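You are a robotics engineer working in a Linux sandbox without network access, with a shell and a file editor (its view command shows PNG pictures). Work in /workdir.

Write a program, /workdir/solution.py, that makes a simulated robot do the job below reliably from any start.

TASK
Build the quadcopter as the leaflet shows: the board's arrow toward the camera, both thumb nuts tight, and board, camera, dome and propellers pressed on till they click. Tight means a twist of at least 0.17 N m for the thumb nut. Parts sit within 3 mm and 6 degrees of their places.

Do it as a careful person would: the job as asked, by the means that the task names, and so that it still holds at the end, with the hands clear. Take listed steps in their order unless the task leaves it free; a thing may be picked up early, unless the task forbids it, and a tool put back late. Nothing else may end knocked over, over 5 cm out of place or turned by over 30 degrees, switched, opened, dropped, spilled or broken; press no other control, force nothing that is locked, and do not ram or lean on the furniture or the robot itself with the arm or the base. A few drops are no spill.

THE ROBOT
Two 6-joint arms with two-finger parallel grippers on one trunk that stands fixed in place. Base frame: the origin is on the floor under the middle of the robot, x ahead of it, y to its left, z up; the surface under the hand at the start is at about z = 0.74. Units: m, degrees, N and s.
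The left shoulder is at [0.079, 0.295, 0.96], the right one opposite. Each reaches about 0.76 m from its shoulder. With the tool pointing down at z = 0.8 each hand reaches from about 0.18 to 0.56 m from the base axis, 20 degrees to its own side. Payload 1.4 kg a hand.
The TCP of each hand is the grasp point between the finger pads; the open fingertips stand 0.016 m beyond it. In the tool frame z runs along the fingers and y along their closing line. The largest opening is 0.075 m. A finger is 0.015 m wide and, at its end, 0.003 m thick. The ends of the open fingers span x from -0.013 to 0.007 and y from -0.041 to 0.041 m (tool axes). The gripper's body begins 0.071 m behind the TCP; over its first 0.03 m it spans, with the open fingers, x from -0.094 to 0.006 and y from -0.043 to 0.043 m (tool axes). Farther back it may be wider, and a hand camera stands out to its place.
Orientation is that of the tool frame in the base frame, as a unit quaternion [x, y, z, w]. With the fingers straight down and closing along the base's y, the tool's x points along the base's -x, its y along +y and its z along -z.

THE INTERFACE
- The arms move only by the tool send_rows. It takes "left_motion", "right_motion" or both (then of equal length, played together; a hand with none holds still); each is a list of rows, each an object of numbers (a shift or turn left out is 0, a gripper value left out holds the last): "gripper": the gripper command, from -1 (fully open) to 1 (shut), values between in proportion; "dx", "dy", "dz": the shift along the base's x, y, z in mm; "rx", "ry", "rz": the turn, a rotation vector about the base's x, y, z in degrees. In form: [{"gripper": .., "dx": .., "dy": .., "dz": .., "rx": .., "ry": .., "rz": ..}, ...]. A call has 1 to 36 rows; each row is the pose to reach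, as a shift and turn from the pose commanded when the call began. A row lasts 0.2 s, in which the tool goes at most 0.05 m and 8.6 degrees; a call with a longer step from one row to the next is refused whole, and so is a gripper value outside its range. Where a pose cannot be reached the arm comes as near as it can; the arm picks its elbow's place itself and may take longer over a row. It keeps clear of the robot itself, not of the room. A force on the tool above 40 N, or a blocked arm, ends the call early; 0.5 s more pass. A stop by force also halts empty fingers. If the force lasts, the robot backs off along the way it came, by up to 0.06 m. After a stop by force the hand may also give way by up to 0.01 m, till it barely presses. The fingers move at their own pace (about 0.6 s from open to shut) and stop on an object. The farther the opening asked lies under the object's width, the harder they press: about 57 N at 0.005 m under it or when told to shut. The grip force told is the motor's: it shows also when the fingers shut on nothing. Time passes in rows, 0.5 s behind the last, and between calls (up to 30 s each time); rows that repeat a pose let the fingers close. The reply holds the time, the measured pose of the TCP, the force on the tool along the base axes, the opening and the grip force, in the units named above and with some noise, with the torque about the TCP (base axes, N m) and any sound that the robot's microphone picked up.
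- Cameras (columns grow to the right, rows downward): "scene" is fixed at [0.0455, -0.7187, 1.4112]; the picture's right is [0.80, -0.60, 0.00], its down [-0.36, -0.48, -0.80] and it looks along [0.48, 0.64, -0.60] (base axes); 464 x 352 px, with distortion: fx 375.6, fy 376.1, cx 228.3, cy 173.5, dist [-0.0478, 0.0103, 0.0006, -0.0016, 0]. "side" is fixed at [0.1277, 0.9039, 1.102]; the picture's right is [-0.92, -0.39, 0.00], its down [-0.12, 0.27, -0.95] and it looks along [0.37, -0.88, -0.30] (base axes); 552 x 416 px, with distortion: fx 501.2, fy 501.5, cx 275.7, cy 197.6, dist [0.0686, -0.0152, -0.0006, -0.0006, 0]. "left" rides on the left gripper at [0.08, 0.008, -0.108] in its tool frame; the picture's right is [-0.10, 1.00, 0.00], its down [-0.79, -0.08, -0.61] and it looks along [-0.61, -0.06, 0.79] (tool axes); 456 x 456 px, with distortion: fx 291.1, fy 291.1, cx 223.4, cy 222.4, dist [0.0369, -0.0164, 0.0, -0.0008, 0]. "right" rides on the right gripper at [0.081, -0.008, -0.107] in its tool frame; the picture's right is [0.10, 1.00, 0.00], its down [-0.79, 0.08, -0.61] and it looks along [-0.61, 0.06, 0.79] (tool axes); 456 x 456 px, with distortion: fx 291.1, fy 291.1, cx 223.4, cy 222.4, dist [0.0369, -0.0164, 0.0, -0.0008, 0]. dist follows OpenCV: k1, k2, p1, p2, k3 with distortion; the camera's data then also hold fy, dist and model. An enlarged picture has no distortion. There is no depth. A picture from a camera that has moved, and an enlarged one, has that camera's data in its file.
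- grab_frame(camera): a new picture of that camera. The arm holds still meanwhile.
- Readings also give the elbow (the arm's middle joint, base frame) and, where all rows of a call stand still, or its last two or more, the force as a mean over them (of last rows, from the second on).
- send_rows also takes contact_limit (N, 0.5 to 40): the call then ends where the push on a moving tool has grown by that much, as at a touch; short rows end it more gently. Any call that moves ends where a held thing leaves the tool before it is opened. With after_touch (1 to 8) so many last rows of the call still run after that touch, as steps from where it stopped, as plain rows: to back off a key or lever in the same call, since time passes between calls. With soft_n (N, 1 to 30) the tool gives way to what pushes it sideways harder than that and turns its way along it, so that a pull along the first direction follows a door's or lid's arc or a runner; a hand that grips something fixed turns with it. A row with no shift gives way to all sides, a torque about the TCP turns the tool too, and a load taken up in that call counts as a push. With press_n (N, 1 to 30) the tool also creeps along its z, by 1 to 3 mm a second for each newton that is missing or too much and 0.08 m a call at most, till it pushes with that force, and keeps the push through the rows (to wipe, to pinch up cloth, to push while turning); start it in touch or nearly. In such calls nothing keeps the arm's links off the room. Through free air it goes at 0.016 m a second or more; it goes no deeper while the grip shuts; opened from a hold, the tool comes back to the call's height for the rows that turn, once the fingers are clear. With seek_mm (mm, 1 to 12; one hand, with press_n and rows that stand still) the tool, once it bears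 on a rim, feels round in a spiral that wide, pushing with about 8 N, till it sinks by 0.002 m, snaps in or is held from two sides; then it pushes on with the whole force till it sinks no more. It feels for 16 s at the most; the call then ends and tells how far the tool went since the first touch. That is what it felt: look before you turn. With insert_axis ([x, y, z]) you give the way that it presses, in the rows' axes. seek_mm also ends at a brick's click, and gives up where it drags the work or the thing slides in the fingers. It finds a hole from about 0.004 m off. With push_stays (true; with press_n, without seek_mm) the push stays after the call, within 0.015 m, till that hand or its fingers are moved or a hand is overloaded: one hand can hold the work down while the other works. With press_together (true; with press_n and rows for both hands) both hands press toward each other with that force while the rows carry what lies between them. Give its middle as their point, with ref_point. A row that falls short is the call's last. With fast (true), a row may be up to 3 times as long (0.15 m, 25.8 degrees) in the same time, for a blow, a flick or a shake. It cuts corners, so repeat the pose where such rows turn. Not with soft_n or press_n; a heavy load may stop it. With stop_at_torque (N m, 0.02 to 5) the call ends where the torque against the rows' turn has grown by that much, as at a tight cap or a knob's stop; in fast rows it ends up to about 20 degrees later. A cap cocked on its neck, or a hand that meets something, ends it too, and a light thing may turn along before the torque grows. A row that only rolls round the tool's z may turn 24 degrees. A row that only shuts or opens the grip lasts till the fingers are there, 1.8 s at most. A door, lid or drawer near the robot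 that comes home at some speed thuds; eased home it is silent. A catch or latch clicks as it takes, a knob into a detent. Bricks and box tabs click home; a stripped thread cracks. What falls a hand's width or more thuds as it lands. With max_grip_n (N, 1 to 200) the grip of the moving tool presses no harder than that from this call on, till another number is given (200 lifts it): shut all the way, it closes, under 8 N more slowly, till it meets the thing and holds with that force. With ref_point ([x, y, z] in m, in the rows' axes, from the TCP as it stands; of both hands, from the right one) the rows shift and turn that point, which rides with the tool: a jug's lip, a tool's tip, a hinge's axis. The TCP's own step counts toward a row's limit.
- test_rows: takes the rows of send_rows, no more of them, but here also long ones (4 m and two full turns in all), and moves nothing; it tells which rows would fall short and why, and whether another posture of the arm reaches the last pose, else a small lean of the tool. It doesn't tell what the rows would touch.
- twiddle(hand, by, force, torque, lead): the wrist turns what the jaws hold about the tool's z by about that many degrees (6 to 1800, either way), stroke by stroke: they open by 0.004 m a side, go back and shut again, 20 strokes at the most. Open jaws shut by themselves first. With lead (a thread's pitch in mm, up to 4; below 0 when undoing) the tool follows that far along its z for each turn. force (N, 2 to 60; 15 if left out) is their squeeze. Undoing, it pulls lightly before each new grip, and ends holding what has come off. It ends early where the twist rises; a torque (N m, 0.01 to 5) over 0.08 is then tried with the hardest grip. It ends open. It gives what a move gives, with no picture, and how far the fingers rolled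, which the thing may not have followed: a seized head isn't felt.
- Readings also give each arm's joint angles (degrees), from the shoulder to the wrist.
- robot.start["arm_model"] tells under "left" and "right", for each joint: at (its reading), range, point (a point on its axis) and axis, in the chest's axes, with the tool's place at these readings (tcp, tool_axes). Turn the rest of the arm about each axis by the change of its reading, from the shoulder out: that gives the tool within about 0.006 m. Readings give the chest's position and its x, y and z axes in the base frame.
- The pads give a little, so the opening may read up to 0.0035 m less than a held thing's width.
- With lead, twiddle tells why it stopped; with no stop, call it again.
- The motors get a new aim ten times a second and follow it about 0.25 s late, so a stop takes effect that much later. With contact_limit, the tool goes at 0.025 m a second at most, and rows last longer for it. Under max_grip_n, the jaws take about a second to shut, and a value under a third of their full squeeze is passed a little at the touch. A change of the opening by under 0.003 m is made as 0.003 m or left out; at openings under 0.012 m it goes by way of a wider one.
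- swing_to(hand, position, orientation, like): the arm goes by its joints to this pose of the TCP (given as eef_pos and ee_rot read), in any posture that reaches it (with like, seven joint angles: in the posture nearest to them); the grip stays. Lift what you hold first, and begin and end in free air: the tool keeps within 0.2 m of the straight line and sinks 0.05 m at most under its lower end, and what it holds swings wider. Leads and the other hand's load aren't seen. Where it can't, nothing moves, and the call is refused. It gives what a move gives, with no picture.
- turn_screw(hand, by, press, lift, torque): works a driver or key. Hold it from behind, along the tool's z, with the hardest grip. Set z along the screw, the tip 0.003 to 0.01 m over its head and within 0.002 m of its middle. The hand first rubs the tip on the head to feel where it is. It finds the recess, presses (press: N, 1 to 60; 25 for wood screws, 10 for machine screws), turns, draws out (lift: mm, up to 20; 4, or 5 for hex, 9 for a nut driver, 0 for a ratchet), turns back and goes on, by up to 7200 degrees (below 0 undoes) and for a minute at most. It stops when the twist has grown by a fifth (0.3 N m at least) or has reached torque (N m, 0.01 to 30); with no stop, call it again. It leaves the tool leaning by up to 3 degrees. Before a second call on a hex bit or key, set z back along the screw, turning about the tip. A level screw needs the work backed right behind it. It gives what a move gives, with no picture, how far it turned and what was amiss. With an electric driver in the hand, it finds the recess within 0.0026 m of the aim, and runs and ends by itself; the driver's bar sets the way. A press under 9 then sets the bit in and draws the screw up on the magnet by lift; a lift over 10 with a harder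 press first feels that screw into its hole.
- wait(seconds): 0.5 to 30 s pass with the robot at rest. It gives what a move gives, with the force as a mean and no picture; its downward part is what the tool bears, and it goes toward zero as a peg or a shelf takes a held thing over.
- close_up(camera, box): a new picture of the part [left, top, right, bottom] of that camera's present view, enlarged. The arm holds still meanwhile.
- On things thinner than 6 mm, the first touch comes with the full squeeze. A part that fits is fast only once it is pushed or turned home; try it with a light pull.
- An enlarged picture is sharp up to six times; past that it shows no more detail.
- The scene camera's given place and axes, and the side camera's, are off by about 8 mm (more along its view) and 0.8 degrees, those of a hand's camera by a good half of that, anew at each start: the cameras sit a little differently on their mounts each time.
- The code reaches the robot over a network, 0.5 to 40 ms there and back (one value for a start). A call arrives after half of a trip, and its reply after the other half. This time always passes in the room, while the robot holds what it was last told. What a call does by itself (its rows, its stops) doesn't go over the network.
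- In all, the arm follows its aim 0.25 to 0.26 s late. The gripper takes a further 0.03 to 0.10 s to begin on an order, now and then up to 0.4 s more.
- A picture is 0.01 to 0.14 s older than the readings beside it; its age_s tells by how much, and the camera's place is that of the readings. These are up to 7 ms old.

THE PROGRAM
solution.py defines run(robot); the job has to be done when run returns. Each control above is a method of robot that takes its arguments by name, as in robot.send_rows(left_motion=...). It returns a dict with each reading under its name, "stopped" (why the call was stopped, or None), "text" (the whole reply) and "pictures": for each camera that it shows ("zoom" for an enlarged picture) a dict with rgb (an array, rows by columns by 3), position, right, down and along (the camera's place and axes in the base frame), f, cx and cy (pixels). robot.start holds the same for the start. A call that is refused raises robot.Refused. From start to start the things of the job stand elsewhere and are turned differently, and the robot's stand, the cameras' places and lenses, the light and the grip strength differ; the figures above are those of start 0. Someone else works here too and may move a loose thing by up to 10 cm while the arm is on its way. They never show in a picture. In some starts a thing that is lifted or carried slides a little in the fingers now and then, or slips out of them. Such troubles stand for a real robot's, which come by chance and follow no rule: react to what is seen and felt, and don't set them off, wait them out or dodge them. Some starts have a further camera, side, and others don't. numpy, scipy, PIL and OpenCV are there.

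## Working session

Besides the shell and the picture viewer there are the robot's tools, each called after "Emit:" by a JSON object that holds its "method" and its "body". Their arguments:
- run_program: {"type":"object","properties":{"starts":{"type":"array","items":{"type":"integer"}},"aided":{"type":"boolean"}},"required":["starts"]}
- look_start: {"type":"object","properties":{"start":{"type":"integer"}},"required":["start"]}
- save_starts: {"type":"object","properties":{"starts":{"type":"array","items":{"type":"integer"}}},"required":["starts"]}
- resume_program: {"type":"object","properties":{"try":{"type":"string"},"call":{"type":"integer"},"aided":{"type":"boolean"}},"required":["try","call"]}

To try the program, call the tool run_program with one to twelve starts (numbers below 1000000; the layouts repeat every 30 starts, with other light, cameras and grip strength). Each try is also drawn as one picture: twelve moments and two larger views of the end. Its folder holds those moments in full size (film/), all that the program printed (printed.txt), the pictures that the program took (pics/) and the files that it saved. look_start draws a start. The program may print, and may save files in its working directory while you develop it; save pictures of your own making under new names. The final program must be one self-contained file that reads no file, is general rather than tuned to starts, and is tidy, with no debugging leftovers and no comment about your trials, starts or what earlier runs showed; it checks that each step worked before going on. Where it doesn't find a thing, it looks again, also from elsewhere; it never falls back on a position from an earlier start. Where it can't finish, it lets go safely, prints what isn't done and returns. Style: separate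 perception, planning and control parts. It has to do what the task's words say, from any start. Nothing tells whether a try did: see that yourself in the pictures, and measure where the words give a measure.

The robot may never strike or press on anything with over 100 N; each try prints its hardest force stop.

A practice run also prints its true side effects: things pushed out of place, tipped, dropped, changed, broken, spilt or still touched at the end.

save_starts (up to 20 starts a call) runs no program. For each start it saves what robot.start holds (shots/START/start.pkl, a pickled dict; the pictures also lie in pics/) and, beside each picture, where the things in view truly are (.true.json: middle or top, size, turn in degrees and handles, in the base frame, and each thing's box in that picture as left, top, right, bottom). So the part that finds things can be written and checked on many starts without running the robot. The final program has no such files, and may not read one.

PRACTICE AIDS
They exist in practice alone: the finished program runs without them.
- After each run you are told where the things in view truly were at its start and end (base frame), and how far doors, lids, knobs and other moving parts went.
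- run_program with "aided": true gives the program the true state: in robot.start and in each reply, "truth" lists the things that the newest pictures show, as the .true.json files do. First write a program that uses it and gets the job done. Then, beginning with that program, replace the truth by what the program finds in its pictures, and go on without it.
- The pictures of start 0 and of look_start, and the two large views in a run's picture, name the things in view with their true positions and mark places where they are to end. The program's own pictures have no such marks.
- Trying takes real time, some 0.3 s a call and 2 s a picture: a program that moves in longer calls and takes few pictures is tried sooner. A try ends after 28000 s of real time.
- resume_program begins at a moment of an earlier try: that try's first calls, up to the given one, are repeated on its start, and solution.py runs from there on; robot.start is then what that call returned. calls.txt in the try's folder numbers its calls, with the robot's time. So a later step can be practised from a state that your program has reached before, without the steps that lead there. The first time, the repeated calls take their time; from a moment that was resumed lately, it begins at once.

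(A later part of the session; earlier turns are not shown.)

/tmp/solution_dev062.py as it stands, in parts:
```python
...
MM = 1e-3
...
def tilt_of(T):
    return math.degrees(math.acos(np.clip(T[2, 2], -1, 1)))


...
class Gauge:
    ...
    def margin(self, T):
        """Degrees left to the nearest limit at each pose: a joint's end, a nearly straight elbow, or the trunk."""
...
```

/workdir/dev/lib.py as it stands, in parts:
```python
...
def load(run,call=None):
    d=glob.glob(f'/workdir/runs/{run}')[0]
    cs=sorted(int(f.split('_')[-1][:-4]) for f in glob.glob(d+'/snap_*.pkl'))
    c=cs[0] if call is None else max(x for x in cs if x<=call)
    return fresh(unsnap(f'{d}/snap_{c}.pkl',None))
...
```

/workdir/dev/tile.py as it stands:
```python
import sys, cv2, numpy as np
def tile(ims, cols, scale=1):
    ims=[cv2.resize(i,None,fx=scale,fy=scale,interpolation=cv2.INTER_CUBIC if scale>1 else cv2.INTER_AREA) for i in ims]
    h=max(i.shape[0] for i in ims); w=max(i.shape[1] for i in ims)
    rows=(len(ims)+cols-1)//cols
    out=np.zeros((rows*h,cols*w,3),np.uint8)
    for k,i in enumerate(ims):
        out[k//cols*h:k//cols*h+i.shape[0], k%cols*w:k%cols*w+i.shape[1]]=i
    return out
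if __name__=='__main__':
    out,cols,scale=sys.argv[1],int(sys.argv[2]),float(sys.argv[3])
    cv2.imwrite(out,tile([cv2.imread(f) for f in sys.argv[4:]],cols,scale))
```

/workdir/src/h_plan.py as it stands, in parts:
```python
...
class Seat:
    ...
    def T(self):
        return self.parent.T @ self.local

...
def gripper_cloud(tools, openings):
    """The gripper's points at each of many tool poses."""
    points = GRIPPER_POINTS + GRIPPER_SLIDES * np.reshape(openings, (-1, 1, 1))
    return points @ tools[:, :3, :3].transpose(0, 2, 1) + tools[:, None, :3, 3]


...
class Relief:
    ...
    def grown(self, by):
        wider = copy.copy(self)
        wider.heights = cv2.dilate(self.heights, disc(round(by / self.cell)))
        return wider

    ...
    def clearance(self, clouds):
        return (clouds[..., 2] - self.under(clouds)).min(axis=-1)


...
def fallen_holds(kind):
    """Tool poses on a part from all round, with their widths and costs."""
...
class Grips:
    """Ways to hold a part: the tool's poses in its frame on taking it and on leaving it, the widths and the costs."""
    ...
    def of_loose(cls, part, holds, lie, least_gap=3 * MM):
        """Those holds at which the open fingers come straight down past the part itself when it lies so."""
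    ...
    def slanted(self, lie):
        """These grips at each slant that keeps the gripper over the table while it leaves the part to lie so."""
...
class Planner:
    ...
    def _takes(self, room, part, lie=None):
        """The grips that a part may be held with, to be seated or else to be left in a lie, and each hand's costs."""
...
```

```bash
cd /workdir; python3 dev/final.py /workdir/solution.py; wc -l solution.py; cp -r src /tmp/src_064; for d in runs/064_start*; do echo "== $d"; grep -E "DROPPED|GIVE UP" $d/log.txt | cut -c1-150; done; cat dev/drops.py; cat dev/lib.py; cat dev/res.sh
```

```text
2630 lines
unused ['run']
undefined []
2629 solution.py
== runs/064_start229
162 150s DROPPED red camera carry 14/21 [30.92 -5.97 84.67]
1117 1396s GIVE UP
== runs/064_start230
129 120s DROPPED red camera carry 7/9 [30.63 -4.38 84.65]
197 201s GIVE UP
== runs/064_start232
107 97s DROPPED red camera lift [37.24  0.65 84.26]
144 141s DROPPED red camera lift [34.78 25.16 85.2 ]
179 178s DROPPED purple nut carry 3/7 [46.22 24.5  84.94]
214 210s DROPPED black plate lift [ 48.03 -19.16  84.99]
269 264s DROPPED white dome lift [51.05  6.66 83.78]
409 416s DROPPED red camera carry 15/18 [30.91 25.63 84.92]
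460 463s DROPPED red camera carry 8/12 [32.71 -1.33 84.79]
559 570s DROPPED red arm carry 6/7 [ 34.37 -40.02  85.53]
611 664s GIVE UP
== runs/064_start235
94 84s DROPPED black plate lift [43.52 -9.99 84.84]
238 222s DROPPED green board lift [ 51.42 -26.21  84.85]
342 307s DROPPED red arm carry 4/9 [32.64 13.13 86.88]
1209 1185s DROPPED orange prop carry 5/11 [ 36.68 -11.14  84.86]
1322 1281s DROPPED orange prop carry 9/10 [ 40.45 -21.99  84.52]
1518 1451s DROPPED white dome carry 3/7 [44.51  1.83 84.58]
2759 2654s GIVE UP
== runs/064_start237
115 103s DROPPED purple nut lift [32.84 -5.19 84.55]
171 152s DROPPED red arm carry 4/8 [47.88 19.15 86.27]
273 242s DROPPED red camera carry 6/8 [30.98 28.07 84.96]
321 303s DROPPED teal battery lift [58.33 -8.89 85.56]
573 536s DROPPED white arm carry 18/19 [41.92  6.25 85.39]
639 600s DROPPED black plate carry 7/13 [39.03 -3.81 84.76]
671 623s GIVE UP
== runs/064_start238
164 158s DROPPED red camera lift [43.81  9.76 85.13]
475 432s DROPPED purple nut carry 6/9 [35.28 -5.47 84.7 ]
589 516s DROPPED purple nut carry 13/14 [35.15  4.59 84.66]
1163 1172s DROPPED yellow guard lift [ 53.62 -30.35  84.48]
1219 1227s DROPPED yellow guard carry 7/10 [27.39  8.23 84.76]
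1378 1378s DROPPED orange prop carry 5/10 [ 30.37 -14.3   84.54]
1467 1457s DROPPED teal battery carry 7/8 [35.41 -0.47 85.67]
2367 2614s GIVE UP
== runs/064_start240
124 111s DROPPED red camera lift [36.26 19.32 84.89]
226 208s DROPPED red camera carry 19/21 [36.47 21.   84.49]
1137 1381s GIVE UP
== runs/064_start243
87 75s DROPPED green board lift [35.66  2.06 84.8 ]
125 113s DROPPED white dome carry 5/7 [ 33.11 -26.02  84.23]
273 269s DROPPED red camera carry 4/8 [ 53.28 -16.81  85.18]
309 311s DROPPED red camera lift [53.01 18.05 84.96]
380 384s DROPPED green board carry 13/17 [36.09  1.73 84.96]
1495 1522s GIVE UP
== runs/064_start249
118 108s DROPPED red camera lift [32.34  8.11 84.82]
174 164s DROPPED red camera carry 12/13 [29.49  2.39 84.82]
1135 1386s GIVE UP
== runs/064_start261
119 119s DROPPED black plate carry 15/25 [46.27 25.18 85.51]
260 275s DROPPED teal battery lift [23.46  9.77 85.3 ]
298 310s DROPPED red arm lift [ 32.3  -16.62  85.3 ]
339 350s DROPPED green board carry 9/11 [32.53 26.99 84.25]
653 654s DROPPED black plate lift [45.48 20.96 84.95]
1564 1591s DROPPED teal battery carry 7/11 [36.96  3.49 85.22]
1622 1640s DROPPED teal battery lift [37.44 27.   86.7 ]
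1695 1698s DROPPED white dome lift [55.55 12.63 84.45]
2317 2332s GIVE UP
== runs/064_start263
169 156s DROPPED red arm lift [53.14 13.18 85.5 ]
228 215s DROPPED red camera carry 12/15 [51.14 17.99 85.11]
284 271s DROPPED blue prop carry 7/11 [58.18 17.05 84.53]
326 311s DROPPED red camera lift [43.21 20.27 84.65]
363 353s DROPPED red camera carry 6/11 [45.64 20.64 85.22]
434 426s DROPPED green board carry 6/11 [41.53  0.63 84.75]
613 619s DROPPED teal battery lift [62.47 -6.61 84.57]
683 704s DROPPED red arm lift [ 35.36 -25.83  86.84]
868 876s DROPPED white arm lift [32.71 26.19 86.8 ]
1696 2891s GIVE UP
== runs/064_start264
308 295s DROPPED red arm lift [24.26 29.92 86.67]
370 350s DROPPED red arm lift [ 25.26 -21.48  86.64]
416 388s DROPPED red arm carry 4/5 [26.97 -4.36 86.85]
526 487s DROPPED black plate lift [ 35.59 -17.77  84.8 ]
625 570s DROPPED purple nut carry 8/9 [35.31  9.41 84.76]
657 602s DROPPED purple nut lift [31.23 24.   85.02]
1095 1142s DROPPED yellow guard lift [54.37 24.92 84.48]
1171 1210s DROPPED yellow guard carry 7/10 [26.43 -4.31 84.63]
1214 1245s DROPPED yellow guard lift [ 67.35 -31.69  83.76]
1311 1330s DROPPED orange prop carry 5/9 [42.89 16.1  84.84]
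1475 1517s DROPPED teal battery lift [58.5  15.6  85.45]
DROP=dict(p=0.0,rng=None,row=None,n=0,last=-99,kinds=None)
_follow=Hand.follow
def _dropping(self,poses,step=0.045,opening=None,free=True,**options):
    import inspect
    names=[f.function for f in inspect.stack(0)[1:5]]
    lift=names[:3]==['line','go','take']; carry=names[:2]==['travel','bring']
    if self.held is not None and (lift or carry) and len(poses)>=3 and DROP['p']:
        if DROP['rng'] is None: DROP['rng']=np.random.default_rng(int(abs(self.linkage.foot[0]*1e7+self.T[0,3]*1e5))%100000)
        rng=DROP['rng']; w=(DROP['kinds'] or {}).get(self.held.kind,1.0)
        if rng.random()<DROP['p']*w*(0.6 if lift else 1) and DEV.calls-DROP['last']>25:
            k=len(poses)-1 if lift else int(rng.integers(max(2,len(poses)//2),len(poses)))
            a=rng.uniform(0,6.28); axis=np.array([np.cos(a),np.sin(a),0])*rng.uniform(0,7)*DEG
            tail=[poses[min(k+j,len(poses)-1)] for j in range(3)]
            tail=[pose(turn(axis*(j+1))@T[:3,:3],T[:3,3]) for j,T in enumerate(tail)]
            if min(self.gauge.margin(T) for T in tail)<0: tail=[poses[min(k+j,len(poses)-1)] for j in range(3)]
            rows=list(self._rows([self.linkage.frames(self.gauge.joints(T)+self.bias)[0] for T in list(poses[:k])+tail],step))
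            out=[]
            for j,T in enumerate(rows[:36]):
                v=np.r_[(T[:3,3]-self.command[:3,3])/MM,turn_of(T[:3,:3]@self.command[:3,:3].T)/DEG]
                out.append(dict(zip(('dx','dy','dz','rx','ry','rz'),v.round(3).tolist())))
                if j>=len(rows[:36])-2: out[-1]['gripper']=float(np.clip(1-2*(self.opening+.016)/WIDE,-1,1))
            self._note(self.robot.send_rows(**{self.name+'_motion':out})); self.command=rows[:36][-1]
            self._send([self.command],0); self.in_step=False
            DROP['n']+=1; DROP['last']=DEV.calls
            log('DROPPED',self.held,'lift' if lift else f'carry {k}/{len(poses)}',self.T[:3,3]*100)
            return False
    return _follow(self,poses,step,opening,free,**options)
Hand.follow=_dropping
import sys,os,json,pickle,time,glob
sys.path.insert(0,'/workdir/dev')
for f in sorted(glob.glob('/workdir/src/*.py')): exec(compile(open(f).read(),f,'exec'))
from tile import tile
np.set_printoptions(linewidth=220,suppress=True,precision=2)
U=np.array([MM]*3+[DEG]*3)
def overlay(view,items,scale=2,flip=True):
    im=np.clip(view.rgb*np.array([190,185,170]),0,255).astype(np.uint8)[:,:,::-1]
    im=cv2.resize(im,None,fx=scale,fy=scale,interpolation=cv2.INTER_CUBIC)
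    for k,(m,T) in enumerate(items):
        o=Outline(view,m,T,[x for j,x in enumerate(items) if j!=k],spacing=5/scale)
        for q,s in zip(view.pixels(apply(T,o.points)),o.signed):
            x,y=((q+.5)*scale-.5).round().astype(int); im[y:y+1+(scale>1.4),x:x+1+(scale>1.4)]=(0,255,0) if s else (255,0,255)
    return im[::-1,::-1].copy() if flip else im
exec(open('/workdir/dev/hooks.py').read())
DEV.f=sys.stdout; DEV.show=False
def topview(b,extra=()):
    sc=b.scene; s=900; im=np.full((int(.76*s),int(1.4*s),3),60,np.uint8)
    px=lambda p:np.c_[(.7-p[...,1])*s,(.86-p[...,0])*s].round().astype(np.int32)
    if b.planner is not None:
        for q in px(GRID[b.planner.unknown.heights<TABLE]): cv2.rectangle(im,tuple(q-2),tuple(q+2),(170,170,170),-1)
    items=[(p.model,p.T) for p in sc.parts if p.state!='unseen']+list(extra); hs=[]
    for m,T in items:
        for h,f in zip(m.hulls(apply(T,m.corners)),m.features): hs.append((h[:,2].max(),px(h),np.clip(np.linalg.solve(TO_FEATURE,f)[::-1]*235,0,255)))
    for z,q,c in sorted(hs,key=lambda x:x[0]): cv2.fillConvexPoly(im,cv2.convexHull(q),tuple(map(float,c)))
    return im
exec(open('/workdir/dev/xl.py').read())
def load(run,call=None):
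    d=glob.glob(f'/workdir/runs/{run}')[0]
    cs=sorted(int(f.split('_')[-1][:-4]) for f in glob.glob(d+'/snap_*.pkl'))
    c=cs[0] if call is None else max(x for x in cs if x<=call)
    return fresh(unsnap(f'{d}/snap_{c}.pkl',None))
def picmap(run):
    """call number -> picture dict"""
    d=glob.glob(f'/workdir/runs/{run}')[0]
    cs=[int(l.split()[0]) for l in open(d+'/calls.txt') if l.split()[-1] in('grab_frame','close_up')]
    fs=sorted((f for f in glob.glob(d+'/pics/*.json') if not os.path.basename(f).startswith('000') and 'true' not in f),key=lambda f:int(os.path.basename(f).split('_')[0]))
    if len(cs)!=len(fs): print('count differs',len(cs),len(fs))
    return dict(zip(cs,fs))
def pic(f): return dict(json.load(open(f)),rgb=cv2.imread(f[:-4]+'png')[:,:,::-1].copy())
#!/bin/bash
# res.sh TRY CALL [max setbacks] [calls more] -> solution.py that resumes from a snapshot
cat > /tmp/xr.py <<PY
def run(robot):
    global MOST_SETBACKS
    MOST_SETBACKS=${3:-3}
    b=fresh(unsnap('/workdir/runs/$1/snap_$2.pkl',Spy(robot)))
    DEV.stop=DEV.calls+${4:-100000}
    with contextlib.suppress(Enough): b.build()
    b.finish()
PY
/workdir/dev/mk.sh dev/hooks.py dev/xl.py /tmp/xr.py
```

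```bash
cd /workdir; cat dev/ends.py; cat dev/sheet.py; for s in 229 230 232; do echo "== $s"; grep -nE "DROPPED|SETBACK|askew|lie |MOVE|LOST" runs/064_start$s/log.txt | tail -22 | cut -c1-190; done
```

```text
"""ends.py RUN: a sheet of the last plain hand-camera picture of each try"""
import cv2,glob,sys,os,numpy as np
d=sorted(glob.glob(f'/workdir/runs/{sys.argv[1]}_*')); ims=[]
for x in d:
    fs=sorted((f for f in glob.glob(x+'/pics/*.png') if f.endswith(('left.png','right.png'))),key=lambda f:int(os.path.basename(f).split('_')[0]))
    im=cv2.imread(fs[-1])[:400].copy(); cv2.putText(im,x[-3:],(4,20),0,.7,(0,0,255),2); ims.append(im)
while len(ims)%4: ims.append(0*ims[0])
cv2.imwrite('/workdir/v/ends.png',np.vstack([np.hstack(ims[k:k+4]) for k in range(0,len(ims),4)]))
import sys,glob,os,cv2,numpy as np
# sheet.py RUN a b [step] [kind] [size]
run,a,b=sys.argv[1],int(sys.argv[2]),int(sys.argv[3]); step=int(sys.argv[4]) if len(sys.argv)>4 else 1
kind=sys.argv[5] if len(sys.argv)>5 else ''; S=int(sys.argv[6]) if len(sys.argv)>6 else 256
d=glob.glob(f'/workdir/runs/{run}')[0]
L=[l.split() for l in open(d+'/calls.txt')]
cs=[(int(l[0]),l[1]) for l in L if l[-1] in('grab_frame','close_up')]
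fs=sorted((f for f in glob.glob(d+'/pics/*.png') if not os.path.basename(f).startswith('000')),key=lambda f:int(os.path.basename(f).split('_')[0]))
print(len(cs),len(fs))
sel=[(c,f) for c,f in zip(cs,fs) if a<=c[0]<=b and (kind in ('','all') or any(k in f for k in kind.split(',')))][::step]
n=max(1,1536//S); sel=sel[:n*n]
im=np.zeros((S*((len(sel)+n-1)//n),S*n,3),np.uint8)
for k,(c,f) in enumerate(sel):
    p=cv2.resize(cv2.imread(f),(S,S),interpolation=cv2.INTER_AREA)[::-1,::-1].copy()
    cv2.putText(p,f"{c[0]} {c[1]} {os.path.basename(f).split('_')[1][0]}",(3,14),0,.45,(0,255,255))
    im[k//n*S:k//n*S+S,k%n*S:k%n*S+S]=p
cv2.imwrite('/workdir/v/sheet.png',im)
== 229
2995:1064 1334s askew? red camera 864 []
3008:1068 1342s askew? red camera 0 []
3015:1071 1345s askew? red camera 0 []
3020:1074 1348s askew? red camera 0 []
3026:1077 1351s askew? red camera 0 []
3037:1080 1353s askew? red camera 0 []
3050:1083 1356s askew? red camera 432 [0.66, 0.62, 0.64, 0.7]
3051:1084 1356s askew red camera 0.34 140.40 [33.33 -3.71 75.52] 88.58 3.16
3060:1087 1362s askew? red camera 432 [0.7]
3061:1088 1362s askew red camera 0.42 76.80 [31.73 -7.01 74.12] 89.53 -10.54
3069:1091 1367s askew? red camera 0 []
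3079:1094 1371s askew? red camera 0 []
3085:1097 1374s askew? red camera 0 []
3091:1100 1376s askew? red camera 0 []
3100:1103 1379s askew? red camera 0 []
3112:1106 1382s askew? red camera 0 []
3126:1109 1385s askew? red camera 864 [0.67, 0.68, 0.84, 0.73, 0.68]
3127:1110 1385s askew red camera 0.63 63.60 [33.96 -4.62 74.07] 86.93 -11.11
3137:1113 1390s askew? red camera 864 [0.65]
3138:1114 1390s askew red camera 0.35 79.80 [32.46  1.42 75.44] 171.92 -10.80
3149:1117 1396s askew? red camera 0 []
3150:1117 1396s SETBACK the red camera is not to be found
== 230
338:134 128s askew? red camera 864 [0.73, 0.73, 0.71, 0.67, 0.7, 0.68, 0.7, 0.72, 0.71, 0.77, 0.72]
339:135 128s askew red camera 0.72 195.00 [36.12 -6.37 76.2 ] 89.98 11.02
341:135 128s MOVE black plate right 5.05 tilt 16.00 [ 45.42 -15.81] [ 57. -36.] -90.00 aside
383:155 148s MOVE purple nut left 1.15 tilt 0.00 [30.19  7.23] [35. 26.] 0.00 aside
435:177 169s SETBACK no way is found to go on with the red camera
447:181 179s askew? red camera 864 [0.75, 0.73, 0.74, 0.76, 0.69, 0.75, 0.76, 0.78, 0.76, 0.75, 0.75, 0.76, 0.73, 0.76]
448:182 179s askew red camera 0.76 189.00 [36.12 -6.39 76.21] 90.18 10.97
450:182 179s SETBACK no way is found to go on with the red camera
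460:184 183s askew? red camera 864 [0.78, 0.71, 0.72, 0.77, 0.74, 0.77, 0.71, 0.74, 0.78, 0.7, 0.73, 0.73, 0.72]
461:185 183s askew red camera 0.76 191.60 [36.11 -6.44 76.23] 90.15 11.25
463:185 183s SETBACK no way is found to go on with the red camera
472:187 188s askew? red camera 864 [0.67, 0.77, 0.74, 0.76, 0.76, 0.79, 0.75, 0.74, 0.76, 0.63, 0.75, 0.77, 0.78]
473:188 188s askew red camera 0.76 197.40 [36.08 -6.39 76.21] 90.13 11.03
475:188 188s SETBACK no way is found to go on with the red camera
485:190 192s askew? red camera 864 [0.73, 0.75, 0.75, 0.77, 0.78, 0.73, 0.64, 0.73, 0.74, 0.74, 0.66, 0.76, 0.75, 0.75]
486:191 192s askew red camera 0.77 200.00 [36.08 -6.39 76.21] 90.06 11.01
488:191 192s SETBACK no way is found to go on with the red camera
497:193 197s askew? red camera 864 [0.66, 0.63, 0.78, 0.79, 0.75, 0.77, 0.74, 0.63, 0.75, 0.75, 0.65, 0.78, 0.73, 0.76]
498:194 197s askew red camera 0.77 194.20 [36.09 -6.4  76.2 ] 90.03 11.02
500:194 197s SETBACK no way is found to go on with the red camera
510:196 201s askew? red camera 864 [0.76, 0.7, 0.75, 0.73, 0.76, 0.67, 0.74, 0.72, 0.75, 0.75, 0.65, 0.76, 0.75, 0.74]
511:197 201s askew red camera 0.76 197.40 [36.11 -6.44 76.22] 89.99 11.22
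== 232
1681:573 589s askew red camera 0.59 210.20 [39.52  2.36 75.44] 81.20 5.49
1703:578 598s askew? red camera 864 [0.76, 0.78, 0.78, 0.79, 0.81, 0.77, 0.8, 0.78, 0.79, 0.73, 0.76, 0.75, 0.82]
1704:579 598s askew red camera 0.84 220.00 [36.9   2.09 75.99] 89.86 10.91
1706:579 598s SETBACK no way is found to go on with the red camera
1726:583 610s askew? red camera 1296 [0.75, 0.74, 0.69, 0.74, 0.63, 0.75, 0.68, 0.67, 0.73, 0.7, 0.74]
1727:584 610s askew red camera 0.60 212.20 [39.44  2.31 75.5 ] 81.38 6.08
1747:589 619s askew? red camera 864 [0.8, 0.76, 0.76, 0.77, 0.76, 0.75, 0.79, 0.81, 0.66, 0.81, 0.79, 0.77, 0.77, 0.79]
1748:590 619s askew red camera 0.85 209.80 [36.9   2.07 76.  ] 89.80 11.02
1750:590 619s SETBACK no way is found to go on with the red camera
1772:594 631s askew? red camera 864 [0.73, 0.72, 0.74, 0.75, 0.71, 0.64, 0.72, 0.65, 0.68, 0.64, 0.66, 0.72, 0.73]
1773:595 631s askew red camera 0.60 227.40 [39.37  2.31 75.59] 80.83 7.17
1795:599 640s askew? red camera 864 [0.8, 0.81, 0.79, 0.76, 0.78, 0.7, 0.79, 0.74, 0.77, 0.81, 0.79, 0.83, 0.76]
1796:600 640s askew red camera 0.84 211.80 [36.88  2.09 75.99] 89.80 10.84
1798:600 640s SETBACK no way is found to go on with the red camera
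1818:604 653s askew? red camera 1296 [0.71, 0.74, 0.74, 0.7, 0.73, 0.68, 0.73, 0.73, 0.66, 0.7, 0.73, 0.71, 0.69]
1819:605 653s askew red camera 0.79 224.80 [36.98  2.1  75.98] 89.88 10.77
1821:605 653s SETBACK no way is found to go on with the red camera
1838:607 659s askew? red camera 864 [0.72, 0.74, 0.69, 0.74, 0.71, 0.76, 0.67, 0.74, 0.71, 0.71, 0.67, 0.66]
1839:608 659s askew red camera 0.80 211.40 [36.99  2.12 75.98] 89.87 10.75
1841:608 659s SETBACK no way is found to go on with the red camera
1860:610 664s askew? red camera 1296 [0.71, 0.7, 0.69, 0.73, 0.65, 0.75, 0.63, 0.73, 0.66, 0.64, 0.73, 0.68, 0.64, 0.77]
1861:611 664s askew red camera 0.80 208.60 [36.96  2.09 75.99] 89.89 10.91
```

```bash
cd /workdir; cat > /tmp/last.py <<'EOF'
import cv2,glob,sys,os,numpy as np
ims=[]
for s,a in [(229,163),(230,130),(232,570),(235,1520),(237,640),(238,1470),(243,381),(261,1697)]:
    d=f'/workdir/runs/064_start{s}'
    L=[l.split() for l in open(d+'/calls.txt')]
    cs=[int(l[0]) for l in L if l[-1] in('grab_frame','close_up')]
    fs=sorted((f for f in glob.glob(d+'/pics/*.png') if not os.path.basename(f).startswith('000')),key=lambda f:int(os.path.basename(f).split('_')[0]))
    f=[f for c,f in zip(cs,fs) if c>a and 'zoom' not in f][0]
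    im=cv2.resize(cv2.imread(f)[::-1,::-1],(384,384)).copy(); cv2.putText(im,str(s),(4,20),0,.7,(0,0,255),2); ims.append(im)
cv2.imwrite('/workdir/v/ends.png',np.vstack([np.hstack(ims[k:k+4]) for k in range(0,len(ims),4)]))
EOF
python3 /tmp/last.py; ls runs/064_start229 | grep -v -E "^(snap|o[0-9])" | head
```

```text
calls.txt
film
film.png
log.txt
pics
printed.txt
solution.py
```

View /workdir/v/ends.png

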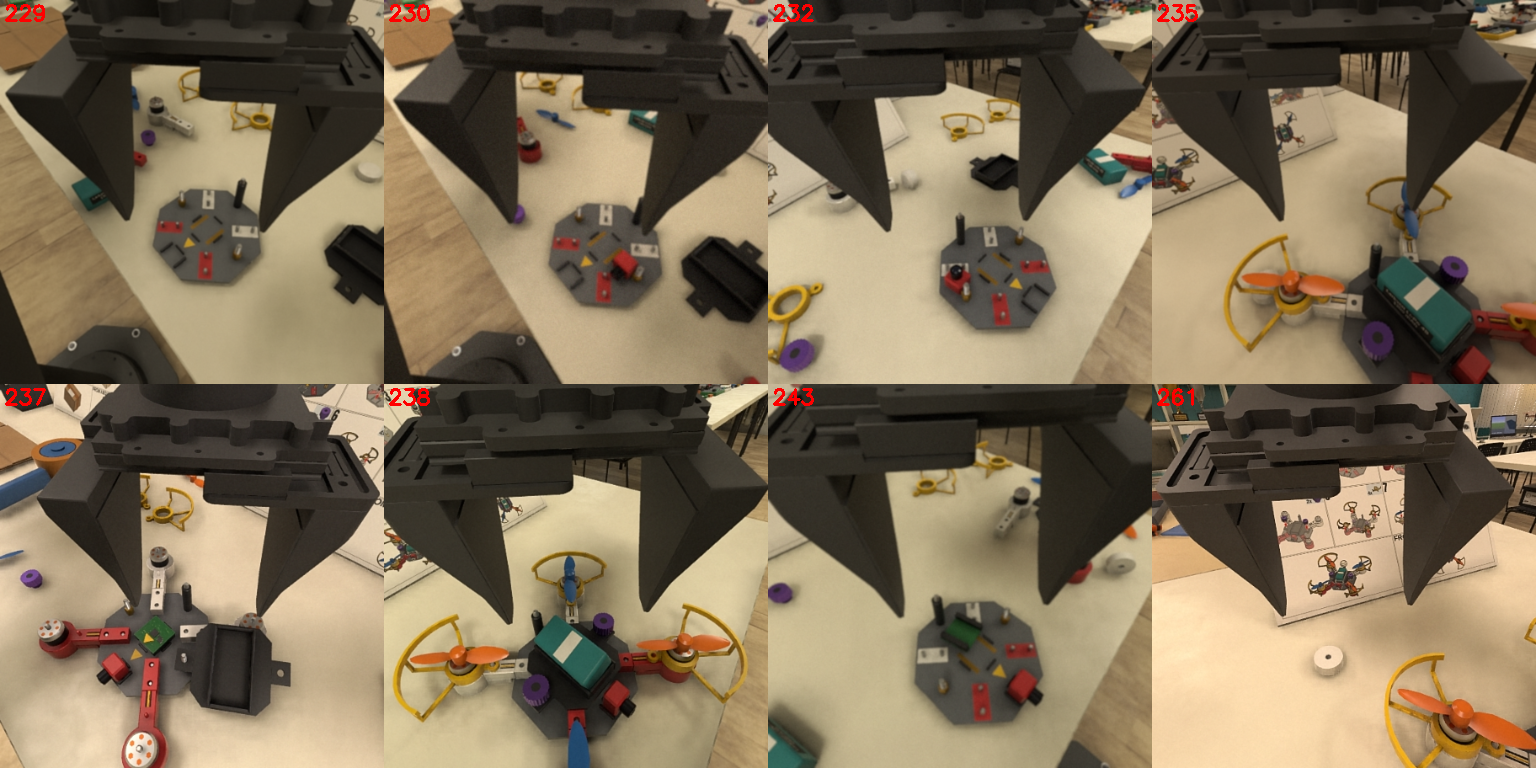

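```bash
cd /workdir; cat > /tmp/t1.py <<'EOF'
exec(open('/workdir/dev/lib.py').read())
for run,call,name in [('064_start230',170,'red camera'),('064_start232',579,'red camera'),('064_start237',655,'black plate'),('064_start261',1760,'white dome')]:
    b=load(run,call); sc,pl=b.scene,b.planner
    p=[q for q in sc.parts if str(q)==name][0]
    print('==',run,p,p.state,p.T[:3,3]*100,tilt_of(p.T),p.fallen,p.askew)
    if p.state!='loose': p.state='loose'
    room=pl.room(p)
    g=Grips.of_loose(p,fallen_holds(p.kind),p.T,5*MM) if p.fallen else pl.grips[p.kind]
    print('own-clear grips',len(g.picks))
    for gap in (6,4,3,2):
        tools=p.T@g.picks; cl=gripper_cloud(tools,g.widths+2*gap*MM)
        c=[room.relief.grown(k*MM).clearance(cl) if k else room.relief.clearance(cl) for k in (0,2)]
        reach=np.max([h.gauge.margin(tools) for h in b.hands],axis=0)>0
        print(' gap',gap,'free0',((c[0]>0)&reach).sum(),'free2',((c[1]>2*MM)&reach).sum(),'best',c[1][reach].max()/MM if reach.any() else None)
    for k,lie in enumerate(p.lies):
        gr,takes=pl._takes(room,p,lie)
        print(' lie',k,len(gr.picks),[np.isfinite(c).sum() for c in takes.values()], 'onward',len(Grips.of_loose(p,fallen_holds(p.kind),lie).slanted(p.lies[0]).picks) if k else '')
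EOF
python3 /tmp/t1.py 2>&1 | tail -50; for s in 261 243 238 237; do echo "== $s"; awk -v s=$s 'BEGIN{a["261"]=1695;a["243"]=380;a["238"]=1467;a["237"]=639} $1>=a[s]' runs/064_start$s/log.txt | grep -E "DROPPED|SETBACK|askew |lie |MOVE|LOST|confirm" | head -14 | cut -c1-170; done
```

```text
== 064_start230 red camera loose [36.19 -6.28 76.01] 91.26999131469944 True True
own-clear grips 66
 gap 6 free0 0 free2 0 best -5.522723980046607
 gap 4 free0 0 free2 0 best -5.534511124261399
 gap 3 free0 0 free2 0 best -5.540404696368739
 gap 2 free0 0 free2 0 best -6.136638741774614
 lie 0 82 [np.int64(0), np.int64(0)] onward 
 lie 1 34 [np.int64(0), np.int64(0)] onward 86
 lie 2 70 [np.int64(0), np.int64(0)] onward 80
 lie 3 530 [np.int64(0), np.int64(0)] onward 82
 lie 4 0 [np.int64(0), np.int64(0)] onward 82
 lie 5 82 [np.int64(0), np.int64(0)] onward 0
== 064_start232 red camera loose [36.9   2.09 75.99] 89.86091303335942 True True
own-clear grips 66
 gap 6 free0 0 free2 0 best -5.670988499688723
 gap 4 free0 0 free2 0 best -5.667453799942046
 gap 3 free0 0 free2 0 best -5.665686450068708
 gap 2 free0 14 free2 0 best -4.6138049328444675
 lie 0 80 [np.int64(0), np.int64(0)] onward 
 lie 1 0 [np.int64(0), np.int64(0)] onward 86
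 lie 2 546 [np.int64(0), np.int64(0)] onward 80
 lie 3 55 [np.int64(0), np.int64(0)] onward 82
 lie 4 55 [np.int64(0), np.int64(0)] onward 82
 lie 5 78 [np.int64(0), np.int64(0)] onward 0
== 064_start237 black plate loose [40.17 -7.79 77.14] 159.78866092572758 True True
own-clear grips 0
 gap 6 free0 0 free2 0 best None
 gap 4 free0 0 free2 0 best None
 gap 3 free0 0 free2 0 best None
 gap 2 free0 0 free2 0 best None
 lie 0 0 [np.int64(0), np.int64(0)] onward 
 lie 1 0 [np.int64(0), np.int64(0)] onward 0
== 064_start261 white dome unseen [49.  30.  75.7] 90.0 False False
own-clear grips 108
 gap 6 free0 75 free2 74 best 14.050011444091792
 gap 4 free0 75 free2 74 best 14.050011444091792
 gap 3 free0 75 free2 74 best 14.050011444091792
 gap 2 free0 75 free2 74 best 14.050011444091792
 lie 0 142 [np.int64(42), np.int64(0)] onward 
 lie 1 911 [np.int64(544), np.int64(0)] onward 82
 lie 2 121 [np.int64(70), np.int64(0)] onward 0
== 261
1695 1698s DROPPED white dome lift [55.55 12.63 84.45]
1695 1698s SETBACK the left hand was stopped
1699 1700s confirm white dome 0.55 89.20 (0.98 1.00) 10.15
1699 1700s lie white dome 0.00 0.60 [(0.91, 180), (0.91, 180), (0.91, 180), (0.91, 180), (0.6, 0), (0.6, 0)]
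1699 1700s MOVE white dome left 16.38 tilt 130.00 [57.01 14.03] [49. 30.] 0.00 aside
1703 1705s lie white dome 179.84 0.89 [(0.89, 180), (0.89, 180), (0.89, 180), (0.88, 180), (0.59, 0), (0.58, 0)]
1705 1706s lie white dome 179.72 0.66 [(0.67, 180), (0.67, 180), (0.66, 180), (0.66, 180), (0.35, 0), (0.34, 0)]
1721 1720s confirm white dome 0.43 88.80 (0.43 1.00) 0.16
1724 1724s askew white dome 0.41 75.40 [43.98 12.26 81.1 ] 120.16 50.20
1729 1732s confirm white dome 0.47 63.60 (0.28 1.00) 3.53
1734 1741s confirm white dome 0.29 86.40 (0.40 1.00) 0.57
1737 1744s confirm white dome 0.40 50.00 (0.69 1.00) 1.72
1738 1744s confirm white dome 0.38 56.00 (0.74 1.00) 0.13
1742 1747s confirm white dome 0.27 58.40 (0.85 1.00) 1.79
== 243
380 384s DROPPED green board carry 13/17 [36.09  1.73 84.96]
380 384s SETBACK the left hand was stopped on its way
395 404s confirm white dome 0.33 46.00 (0.82 1.00) 0.39
396 404s confirm white dome 0.29 59.20 (0.69 1.00) 0.33
400 407s confirm white dome 0.46 51.20 (0.78 1.00) 0.83
401 407s confirm white dome 0.35 73.20 (0.53 1.00) 0.79
402 407s confirm white dome 0.37 79.20 (0.54 1.00) 2.16
403 407s confirm white dome 0.31 94.00 (0.47 1.00) 0.26
407 411s confirm white dome 0.37 58.00 (0.81 1.00) 0.82
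408 411s confirm white dome 0.35 73.60 (0.48 1.00) 0.38
415 416s confirm white dome 0.34 53.20 (0.48 1.00) 0.53
428 433s confirm white dome 0.37 52.40 (0.67 1.00) 0.65
429 433s confirm white dome 0.23 43.60 (0.82 1.00) 0.61
433 436s confirm white dome 0.42 42.80 (0.79 1.00) 0.86
== 238
1467 1457s DROPPED teal battery carry 7/8 [35.41 -0.47 85.67]
1467 1457s SETBACK the right hand was stopped on its way
1527 1534s SETBACK the teal battery is not to be found
1587 1611s SETBACK the teal battery is not to be found
1647 1688s SETBACK the teal battery is not to be found
1707 1765s SETBACK the teal battery is not to be found
1767 1842s SETBACK the teal battery is not to be found
1827 1919s SETBACK the teal battery is not to be found
1887 1996s SETBACK the teal battery is not to be found
1947 2073s SETBACK the teal battery is not to be found
2007 2150s SETBACK the teal battery is not to be found
2067 2228s SETBACK the teal battery is not to be found
2127 2305s SETBACK the teal battery is not to be found
2187 2382s SETBACK the teal battery is not to be found
== 237
639 600s DROPPED black plate carry 7/13 [39.03 -3.81 84.76]
639 600s SETBACK the right hand was stopped on its way
643 602s askew black plate 0.89 271.20 [40.2  -7.75 77.17] 159.56 1.68
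643 602s SETBACK no way is found to go on with the black plate
646 605s confirm black plate 0.33 341.40 (0.99 0.77) 1.22
647 605s askew black plate 0.91 264.80 [40.13 -7.83 77.1 ] 159.82 1.01
647 605s SETBACK no way is found to go on with the black plate
650 608s confirm black plate 0.31 329.00 (0.99 0.76) 0.88
651 608s askew black plate 0.91 262.80 [40.19 -7.79 77.17] 159.68 1.61
651 608s SETBACK no way is found to go on with the black plate
654 611s confirm black plate 0.34 335.60 (0.99 0.77) 1.69
655 611s askew black plate 0.91 265.40 [40.17 -7.79 77.14] 159.79 1.35
655 611s SETBACK no way is found to go on with the black plate
658 614s confirm black plate 0.33 336.80 (0.99 0.77) 1.25
```

```bash
cd /workdir; cat src/d_fit.py; cat src/i_hand.py
```

```text
# ======================================================================================
# Perception: fitting models to pictures
# ======================================================================================


class View:
    """A picture without distortion, as brightness and colour relative to the table top."""

    MARGIN = 25

    def __init__(self, picture, white):
        rgb = picture['rgb']
        self.f, self.centre = float(picture['f']), np.array([picture['cx'], picture['cy']], float)
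        self.size = np.array(rgb.shape[1::-1])
        if np.any(picture.get('dist', 0)):
            lens = np.array([[self.f, 0, self.centre[0]], [0, picture['fy'], self.centre[1]], [0, 0, 1]])
            ideal = np.array([[self.f, 0, self.centre[0]], [0, self.f, self.centre[1]], [0, 0, 1]])
            maps = cv2.initUndistortRectifyMap(lens, np.asarray(picture['dist'], float), None, ideal,
                                               tuple(self.size), cv2.CV_32FC1)
            rgb = cv2.remap(rgb, *maps, cv2.INTER_CUBIC, borderMode=cv2.BORDER_REPLICATE)
        self.rgb = rgb.astype(np.float32) / np.asarray(white, np.float32)
        self.features = self.rgb @ TO_FEATURE.T
        self._smooth, self._fields = {}, {}

    def pixels(self, points):
        return points[..., :2] / np.maximum(points[..., 2:], 0.005) * self.f + self.centre

    def rays(self, pixels):
        return (np.asarray(pixels, float) - self.centre) / self.f

    def holds(self, pixels, margin=0.0):
        return np.all((pixels >= margin) & (pixels <= self.size - 1 - margin), axis=-1)

    def smooth(self, sigma):
        if sigma not in self._smooth:
            self._smooth[sigma] = cv2.GaussianBlur(self.features, (0, 0), sigma)
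        return self._smooth[sigma]

    def field(self, shrink):
        """Softly normalised gradients of the shrunk picture (along x, along y, by doubled angle), with a margin."""
        if shrink not in self._fields:
            image = self.smooth(0.3 + 0.7 * shrink)[::shrink, ::shrink]
            gx, gy = (cv2.Sobel(image, cv2.CV_32F, a, 1 - a) / 8 / (image[..., :1] + 0.25) for a in (1, 0))
            xx, yy, xy = (gx * gx).sum(axis=2), (gy * gy).sum(axis=2), (gx * gy).sum(axis=2)
            scale = np.sqrt(xx + yy + 0.02 ** 2)[..., None]
            field = np.dstack([gx / scale, gy / scale, np.dstack([xx - yy, 2 * xy]) / scale ** 2])
            self._fields[shrink] = np.pad(field, ((self.MARGIN,) * 2, (self.MARGIN,) * 2, (0, 0)))
        return self._fields[shrink]


class Outline:
    """Points on the edges of a model that a view should show, with the change of colour expected across each."""

    def __init__(self, view, model, T, others=(), spacing=5.0, margin=2.0):
        seen = apply(T, model.corners)
        facing = model.normals @ inv(T)[:3, 3] > model.offsets
        a, b = facing[model.edges[:, 2]], facing[model.edges[:, 3]]
        edge = np.nonzero(((a != b) | (a & b & model.crease)) & (seen[model.edges[:, :2], 2].min(axis=1) > 0.02))[0]
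        ends = view.pixels(seen[model.edges[edge, :2]])
        spans = np.linalg.norm(ends[:, 1] - ends[:, 0], axis=1)
        total = np.r_[0, np.cumsum(spans)]
        at = np.arange(spacing / 2, total[-1], spacing)
        k = np.searchsorted(total, at) - 1
        share = ((at - total[k]) / spans[k])[:, None]
        along = (ends[k, 1] - ends[k, 0]) / spans[k, None]
        normals, edge = np.c_[-along[:, 1], along[:, 0]], edge[k]
        points = model.corners[model.edges[edge, 0]] * (1 - share) + model.corners[model.edges[edge, 1]] * share
        seen = apply(T, points)
        pixels = view.pixels(seen)
        keep = np.nonzero(view.holds(pixels, margin))[0]
        n, own = len(keep), seen[keep, 2]
        sides = np.vstack([pixels[keep] - 1.2 * normals[keep], pixels[keep] + 1.2 * normals[keep]])
        depth, body, feature, normal = cast_all([(model, T), *others], view.rays(sides))
        slack = 0.6 * MM + 4 * own / view.f
        near = np.minimum(depth[:n], depth[n:])
        change = feature[n:] - feature[:n]
        contrast = np.linalg.norm(change, axis=1)
        shaped = (np.sum(normal[:n] * normal[n:], axis=1) < 0.88) | (np.abs(depth[:n] - depth[n:]) > 2 * slack)
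        shown = ((np.abs(near - own) < slack) & (np.where(depth[:n] < depth[n:], body[:n], body[n:]) == 0)
                 & ((contrast > 0.05) | shaped))
        keep, contrast, change = keep[shown], contrast[shown], change[shown]
        self.points, self.normals, self.edge, self.share = points[keep], normals[keep], edge[keep], share[keep]
        self.signed = contrast > 0.4
        self.change = unit(change) * self.signed[:, None]
        self.weights = np.where(self.signed, 1.0, 0.4)

    def __len__(self):
        return len(self.points)

    def slopes(self, view, T):
        """How far each point moves across its edge (pixels) for a twist of the model in its own frame."""
        seen = apply(T, self.points)
        across = np.c_[self.normals, -np.sum(self.normals * seen[:, :2], axis=1) / seen[:, 2]] * view.f / seen[:, 2:]
        across = across @ T[:3, :3]
        return np.c_[across, np.cross(self.points, across)]

    def search(self, view, T, reach, most=3):
        """Offsets (pixels) and strengths of the likeliest edges that lie across each point."""
        sigma = 0.8 if reach < 9 else 1.2
        steps = np.arange(-math.ceil(reach) - 2, math.ceil(reach) + 3, dtype=np.float32)
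        pixels = view.pixels(apply(T, self.points))
        lines = pixels[:, None] + steps[None, :, None] * self.normals[:, None]
        along = np.c_[self.normals[:, 1], -self.normals[:, 0]][:, None]
        profile = sum(cv2.remap(view.smooth(sigma), (lines + k * along).astype(np.float32), None, cv2.INTER_LINEAR,
                                borderMode=cv2.BORDER_REPLICATE) for k in (-1.5, 0, 1.5)) / 3
        slope = (profile[:, 2:] - profile[:, :-2]) / 2
        rise = np.where(self.signed[:, None], np.einsum('nkc,nc->nk', slope, self.change),
                        np.linalg.norm(slope, axis=2))
        left, middle, right = rise[:, :-2], rise[:, 1:-1], rise[:, 2:]
        peaks = (middle > left) & (middle >= right)
        strength = np.where(peaks, np.maximum(middle, 0), 0) / (profile[:, 2:-2, 0] + 0.25)
        offsets = steps[2:-2] + 0.5 * (left - right) / np.minimum(left - 2 * middle + right, -1e-9)
        best = np.argsort(-strength, axis=1)[:, :most]
        strength = np.take_along_axis(strength, best, axis=1)
        half = np.where(self.signed, 0.045, 0.018)[:, None]
        return (np.where(strength > 0, np.take_along_axis(offsets, best, axis=1), 0.0),
                strength ** 2 / (strength ** 2 + half ** 2))

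    def correlate(self, view, T, shrink, reach):
        """How well the outline matches the view at each shift of up to reach pixels, in steps of shrink."""
        r, field = min(math.ceil(reach / shrink), view.MARGIN - 1), view.field(shrink)
        spots = np.rint(view.pixels(apply(T, self.points)) / shrink).astype(int) + view.MARGIN - r
        nx, ny = self.normals[:, :1], self.normals[:, 1:]
        plain = (self.weights * ~self.signed)[:, None]
        wanted = np.c_[self.change * nx, self.change * ny, (nx * nx - ny * ny) * plain, 2 * nx * ny * plain]
        scores = sum(field[row:row + 2 * r + 1, column:column + 2 * r + 1] @ values
                     for (column, row), values in zip(spots, wanted.astype(np.float32)))
        return scores / self.weights.sum()


class Fit:
    """A model's pose in the camera, the share of its edges that were found there, and their number.

    What the picture alone says is kept as the curvature (information) and the slope (pull) of its log-likelihood.
    """

    def __init__(self, T, score=0.0, count=0.0, information=np.zeros((6, 6)), pull=np.zeros(6)):
        self.T, self.score, self.count, self.information, self.pull = T, score, count, information, pull


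def refine(views, model, T, covariance, others=(), reaches=(12, 6, 3), prior=None):
    """Moves the model until its edges lie on those of the views, which share one camera pose."""
    prior, stiffness = T if prior is None else prior, np.linalg.inv(covariance)
    fit = Fit(T)
    for reach in reaches:
        found = []
        for view in views:
            outline = Outline(view, model, T, others, spacing=6.0 if reach > 4 else 4.0)
            if len(outline):
                found.append((outline.slopes(view, T), *outline.search(view, T, reach), outline.weights))
        if not found:
            return Fit(T)
        slopes, offsets, strengths, weights = (np.concatenate(column) for column in zip(*found))
        away, step = twist_of(inv(prior) @ T), np.zeros(6)
        trust = min(0.5, 60 / weights.sum())
        for sigma in np.geomspace(0.6 * reach, max(0.7, 0.12 * reach), 9):
            misses = offsets - (slopes @ step)[:, None]
            likely = strengths * np.exp(-0.5 * (misses / sigma) ** 2)
            belief = likely / (likely.sum(axis=1, keepdims=True) + 0.15) * weights[:, None] * trust / min(sigma, 2) ** 2
            normal = (slopes * belief.sum(axis=1, keepdims=True)).T @ slopes + stiffness
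            step = np.linalg.solve(normal, slopes.T @ (belief * offsets).sum(axis=1) - stiffness @ away)
        T = T @ twist(step)
        misses = offsets - (slopes @ step)[:, None]
        matched = (strengths * np.exp(-0.5 * (misses / 1.5) ** 2)).max(axis=1)
        fit = Fit(T, float(weights @ matched / weights.sum()), float(weights.sum()), normal - stiffness,
                  stiffness @ (away + step))
    return fit


def shift_into_place(view, model, T, others, reach):
    """Tries the model at all shifts of up to reach pixels, and gives the best."""
    shrink = int(np.clip(round(reach / 20), 1, 4))
    outline = Outline(view, model, T, others, spacing=2.0 + 1.5 * shrink)
    if len(outline) < 8:
        return Fit(T)
    scores = outline.correlate(view, T, shrink, reach)
    row, column = np.unravel_index(np.argmax(scores), scores.shape)
    middle = apply(T, outline.points).mean(axis=0)
    goal = view.pixels(middle) + (np.array([column, row]) - len(scores) // 2) * shrink
    swing = turn(np.cross(unit(middle), unit(np.r_[view.rays(goal), 1])))
    return Fit(pose(swing) @ T, float(scores[row, column]), float(outline.weights.sum()))
# ======================================================================================
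# Control: moving one hand
# ======================================================================================

# How far each joint gives under a torque (degrees per N m).
GIVE = np.array([0.72, 0.72, 0.72, 4.6, 4.6, 4.6])


def camera_pose(picture):
    u, _, vt = np.linalg.svd(np.array([picture['right'], picture['down'], picture['along']], float).T)
    return pose(u @ vt, picture['position'])


class Hand:
    """Moves one tool through true poses, allowing for the arm's errors and for its joints' friction."""

    def __init__(self, robot, name):
        self.robot, self.name, self.side = robot, name, 1 if name == 'left' else -1
        self.linkage = Linkage(robot.start['arm_model'][name], np.array(robot.start['chest position']))
        self.gauge = Gauge(self.linkage)
        self.friction, self.bias = np.array([0.15, 0.34, 0.15, 0.15, 0.2, 0.22]), np.zeros(6)
        self.held, self.taken, self.width, self.balks = None, None, None, 0
        self.clicked = self.pressing = self.swaying = False
        self._note(robot.start)
        self.command, self.in_step = self.read, False
        self.told_mount = inv(self.read) @ camera_pose(robot.start['pictures'][name])
        self.mount, self.white, self.view, self.zoom = self.told_mount, None, None, None

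    def _note(self, reply):
        self.reply, self.opening = reply, reply[self.name + '_width']
        self.clicked |= any(sound in str(reply.get('heard')) for sound in ('snap', 'click'))
        self.read = pose(Rotation.from_quat(reply[self.name + '_ee_rot']).as_matrix(), reply[self.name + '_eef_pos'])
        return reply

    @property
    def angles(self):
        return self.linkage.solve(self.read)

    @property
    def T(self):
        return self.gauge.truly(self.angles)[0]

    @property
    def gripping(self):
        return self.reply[self.name + '_grasp_force'] > 5

    @property
    def holding(self):
        """Whether the fingers still stand as they did on the part that they took."""
        return self.gripping and self.opening > max(self.width - 0.007, 0.004)

    def picture(self, box=None):
        """A picture of this hand's camera, enlarged if a box is given; it is taken anew while the arm still sways."""
        for _ in range(3):
            if self.swaying:
                self._note(self.robot.wait(seconds=0.5))
            if box is None:
                picture = self.robot.grab_frame(camera=self.name)['pictures'][self.name]
            else:
                picture = self.robot.close_up(camera=self.name, box=box)['pictures']['zoom']
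            before, self.read = self.read, camera_pose(picture) @ inv(self.told_mount)
            self.swaying = length((self.read - before)[:3, 3]) > 3 * MM
            if not self.swaying:
                break
        return picture

    def _rows(self, commands, step):
        """Splits a path of commanded poses into steps that are short enough."""
        before = self.command
        for T in commands:
            shift, swing = T[:3, 3] - before[:3, 3], turn_of(T[:3, :3] @ before[:3, :3].T)
            n = max(1, math.ceil(length(shift) / step), math.ceil(length(swing) / (8.3 * DEG)))
            yield from (pose(turn(swing * k / n) @ before[:3, :3], before[:3, 3] + shift * k / n)
                        for k in range(1, n + 1))
            before = T

    def _send(self, commands, opening=None, **options):
        rows = []
        for T in commands:
            values = np.r_[(T[:3, 3] - self.command[:3, 3]) / MM, turn_of(T[:3, :3] @ self.command[:3, :3].T) / DEG]
            rows.append(dict(zip(('dx', 'dy', 'dz', 'rx', 'ry', 'rz'), values.round(3).tolist())))
            if opening is not None:
                rows[-1]['gripper'] = float(np.clip(1 - 2 * opening / WIDE, -1, 1))
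        reply = self._note(self.robot.send_rows(**{self.name + '_motion': rows}, **options))
        self.command, self.swaying = commands[-1], length((commands[-1] - self.command)[:3, 3]) > 0.1
        log('rows', self.name, len(rows), options, reply)
        if reply['stopped'] or 'press_n' in options:
            self.command, self.in_step = self.read, False
        elif 'out of reach' in reply['text']:
            self.command, self.in_step = self.linkage.frames(self.angles + self.bias)[0], False
        return reply

    def get_in_step(self):
        """Makes the commanded pose a known one again, if the arm can take it; for free air only."""
        if not self.in_step:
            T = self.read
            with contextlib.suppress(self.robot.Refused):
                self._note(self.robot.swing_to(hand=self.name, position=T[:3, 3].tolist(),
                                               orientation=Rotation.from_matrix(T[:3, :3]).as_quat().tolist(),
                                               like=self.reply[self.name + '_joint angles']))
                self.command, self.in_step = T, True

    def follow(self, poses, step=0.045, opening=None, free=True, **options):
        """Goes through true poses, by at most step a row; false if the move was stopped."""
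        before, lead, commands = self.angles, np.zeros(6), []
        for T in poses:
            q = self.gauge.joints(T)
            lead = np.clip(lead + (q - before) / 0.15, -1, 1)
            commands.append(self.linkage.frames(q + self.bias + lead * self.friction)[0])
            before = q
        rows = list(self._rows(commands, step))
        while rows:
            turned = [length(turn_of(T[:3, :3] @ self.command[:3, :3].T)) > 160 * DEG for T in rows[:36]]
            n = turned.index(True) if any(turned) else len(turned)
            stopped = self._send(rows[:n], opening, **options)['stopped']
            if stopped:
                # A finger that still touched a part which was let go stops the call as it comes clear.
                return self.held is None and 'left the tool' in stopped and self.line(poses[-1], free=False)
            rows = rows[n:]
        log('Q', self.name, free, self.in_step, self.held is not None, before, self.angles, lead, self.bias, self.friction)
        if free and self.in_step and before[2] > 60:
            miss = np.clip(before - self.angles, -0.4, 0.4)
            self.bias = np.clip(self.bias + 0.15 * miss, -1.5, 1.5)
            self.friction = np.clip(self.friction + 0.1 * miss * lead, 0.03, 1.0)
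        return True

    def line(self, goal, step=0.03, **options):
        """Goes to a pose along a straight line."""
        start = self.T
        shift, swing = goal[:3, 3] - start[:3, 3], turn_of(goal[:3, :3] @ start[:3, :3].T)
        n = max(1, math.ceil(length(shift) / step))
        return self.follow([pose(turn(swing * k / n) @ start[:3, :3], start[:3, 3] + shift * k / n)
                            for k in range(1, n + 1)], **options)

    def sweep(self, goal):
        """Poses on the way to a goal, as the joints would go there."""
        start, end = self.angles, self.gauge.joints(goal)
        poses = [self.gauge.truly(start + (end - start) * s)[0] for s in np.linspace(0, 1, 5)]
        n = 4 * max(max(length(b[:3, 3] - a[:3, 3]) / 0.043, length(turn_of(b[:3, :3] @ a[:3, :3].T)) / (7.6 * DEG))
                    for a, b in zip(poses, poses[1:]))
        return [self.gauge.truly(start + (end - start) * s)[0] for s in np.linspace(0, 1, math.ceil(n) + 2)[1:]]

    def set_opening(self, opening):
        """Moves the fingers; if a jolt halts them, they are told again."""
        if self._send([self.command], opening)['stopped']:
            self._send([self.command], opening)

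    def press(self, force):
        """Pushes straight down with a force, which stays until the hand is moved."""
        self._send([self.command] * 12, press_n=force, insert_axis=[0, 0, -1], push_stays=True)
        self.pressing = force > 1

    def ease(self):
        if self.pressing:
            self.press(1)

    def bear_down(self, force):
        """Aims each joint beyond where it stands by what it gives while the fingertips bear a weight."""
        joints = self.linkage.frames(self.angles)[1]
        torques = -force * np.cross(joints[:, 1], apply(self.read, (0, 0, 0.016)) - joints[:, 0])[:, 2]
        self._send(list(self._rows([self.linkage.frames(self.angles + self.bias + GIVE * torques)[0]], 0.006)))

    def shove(self, force):
        """Pushes down harder than press can, by aiming deep and stopping at a force."""
        self.pressing = self.line(raised(self.T, -0.08), free=False, contact_limit=force)
        self.ease()

    @property
    def torque(self):
        """The torque that resists a clockwise turn about the vertical."""
        return self.reply[self.name + '_torque'][2]
```

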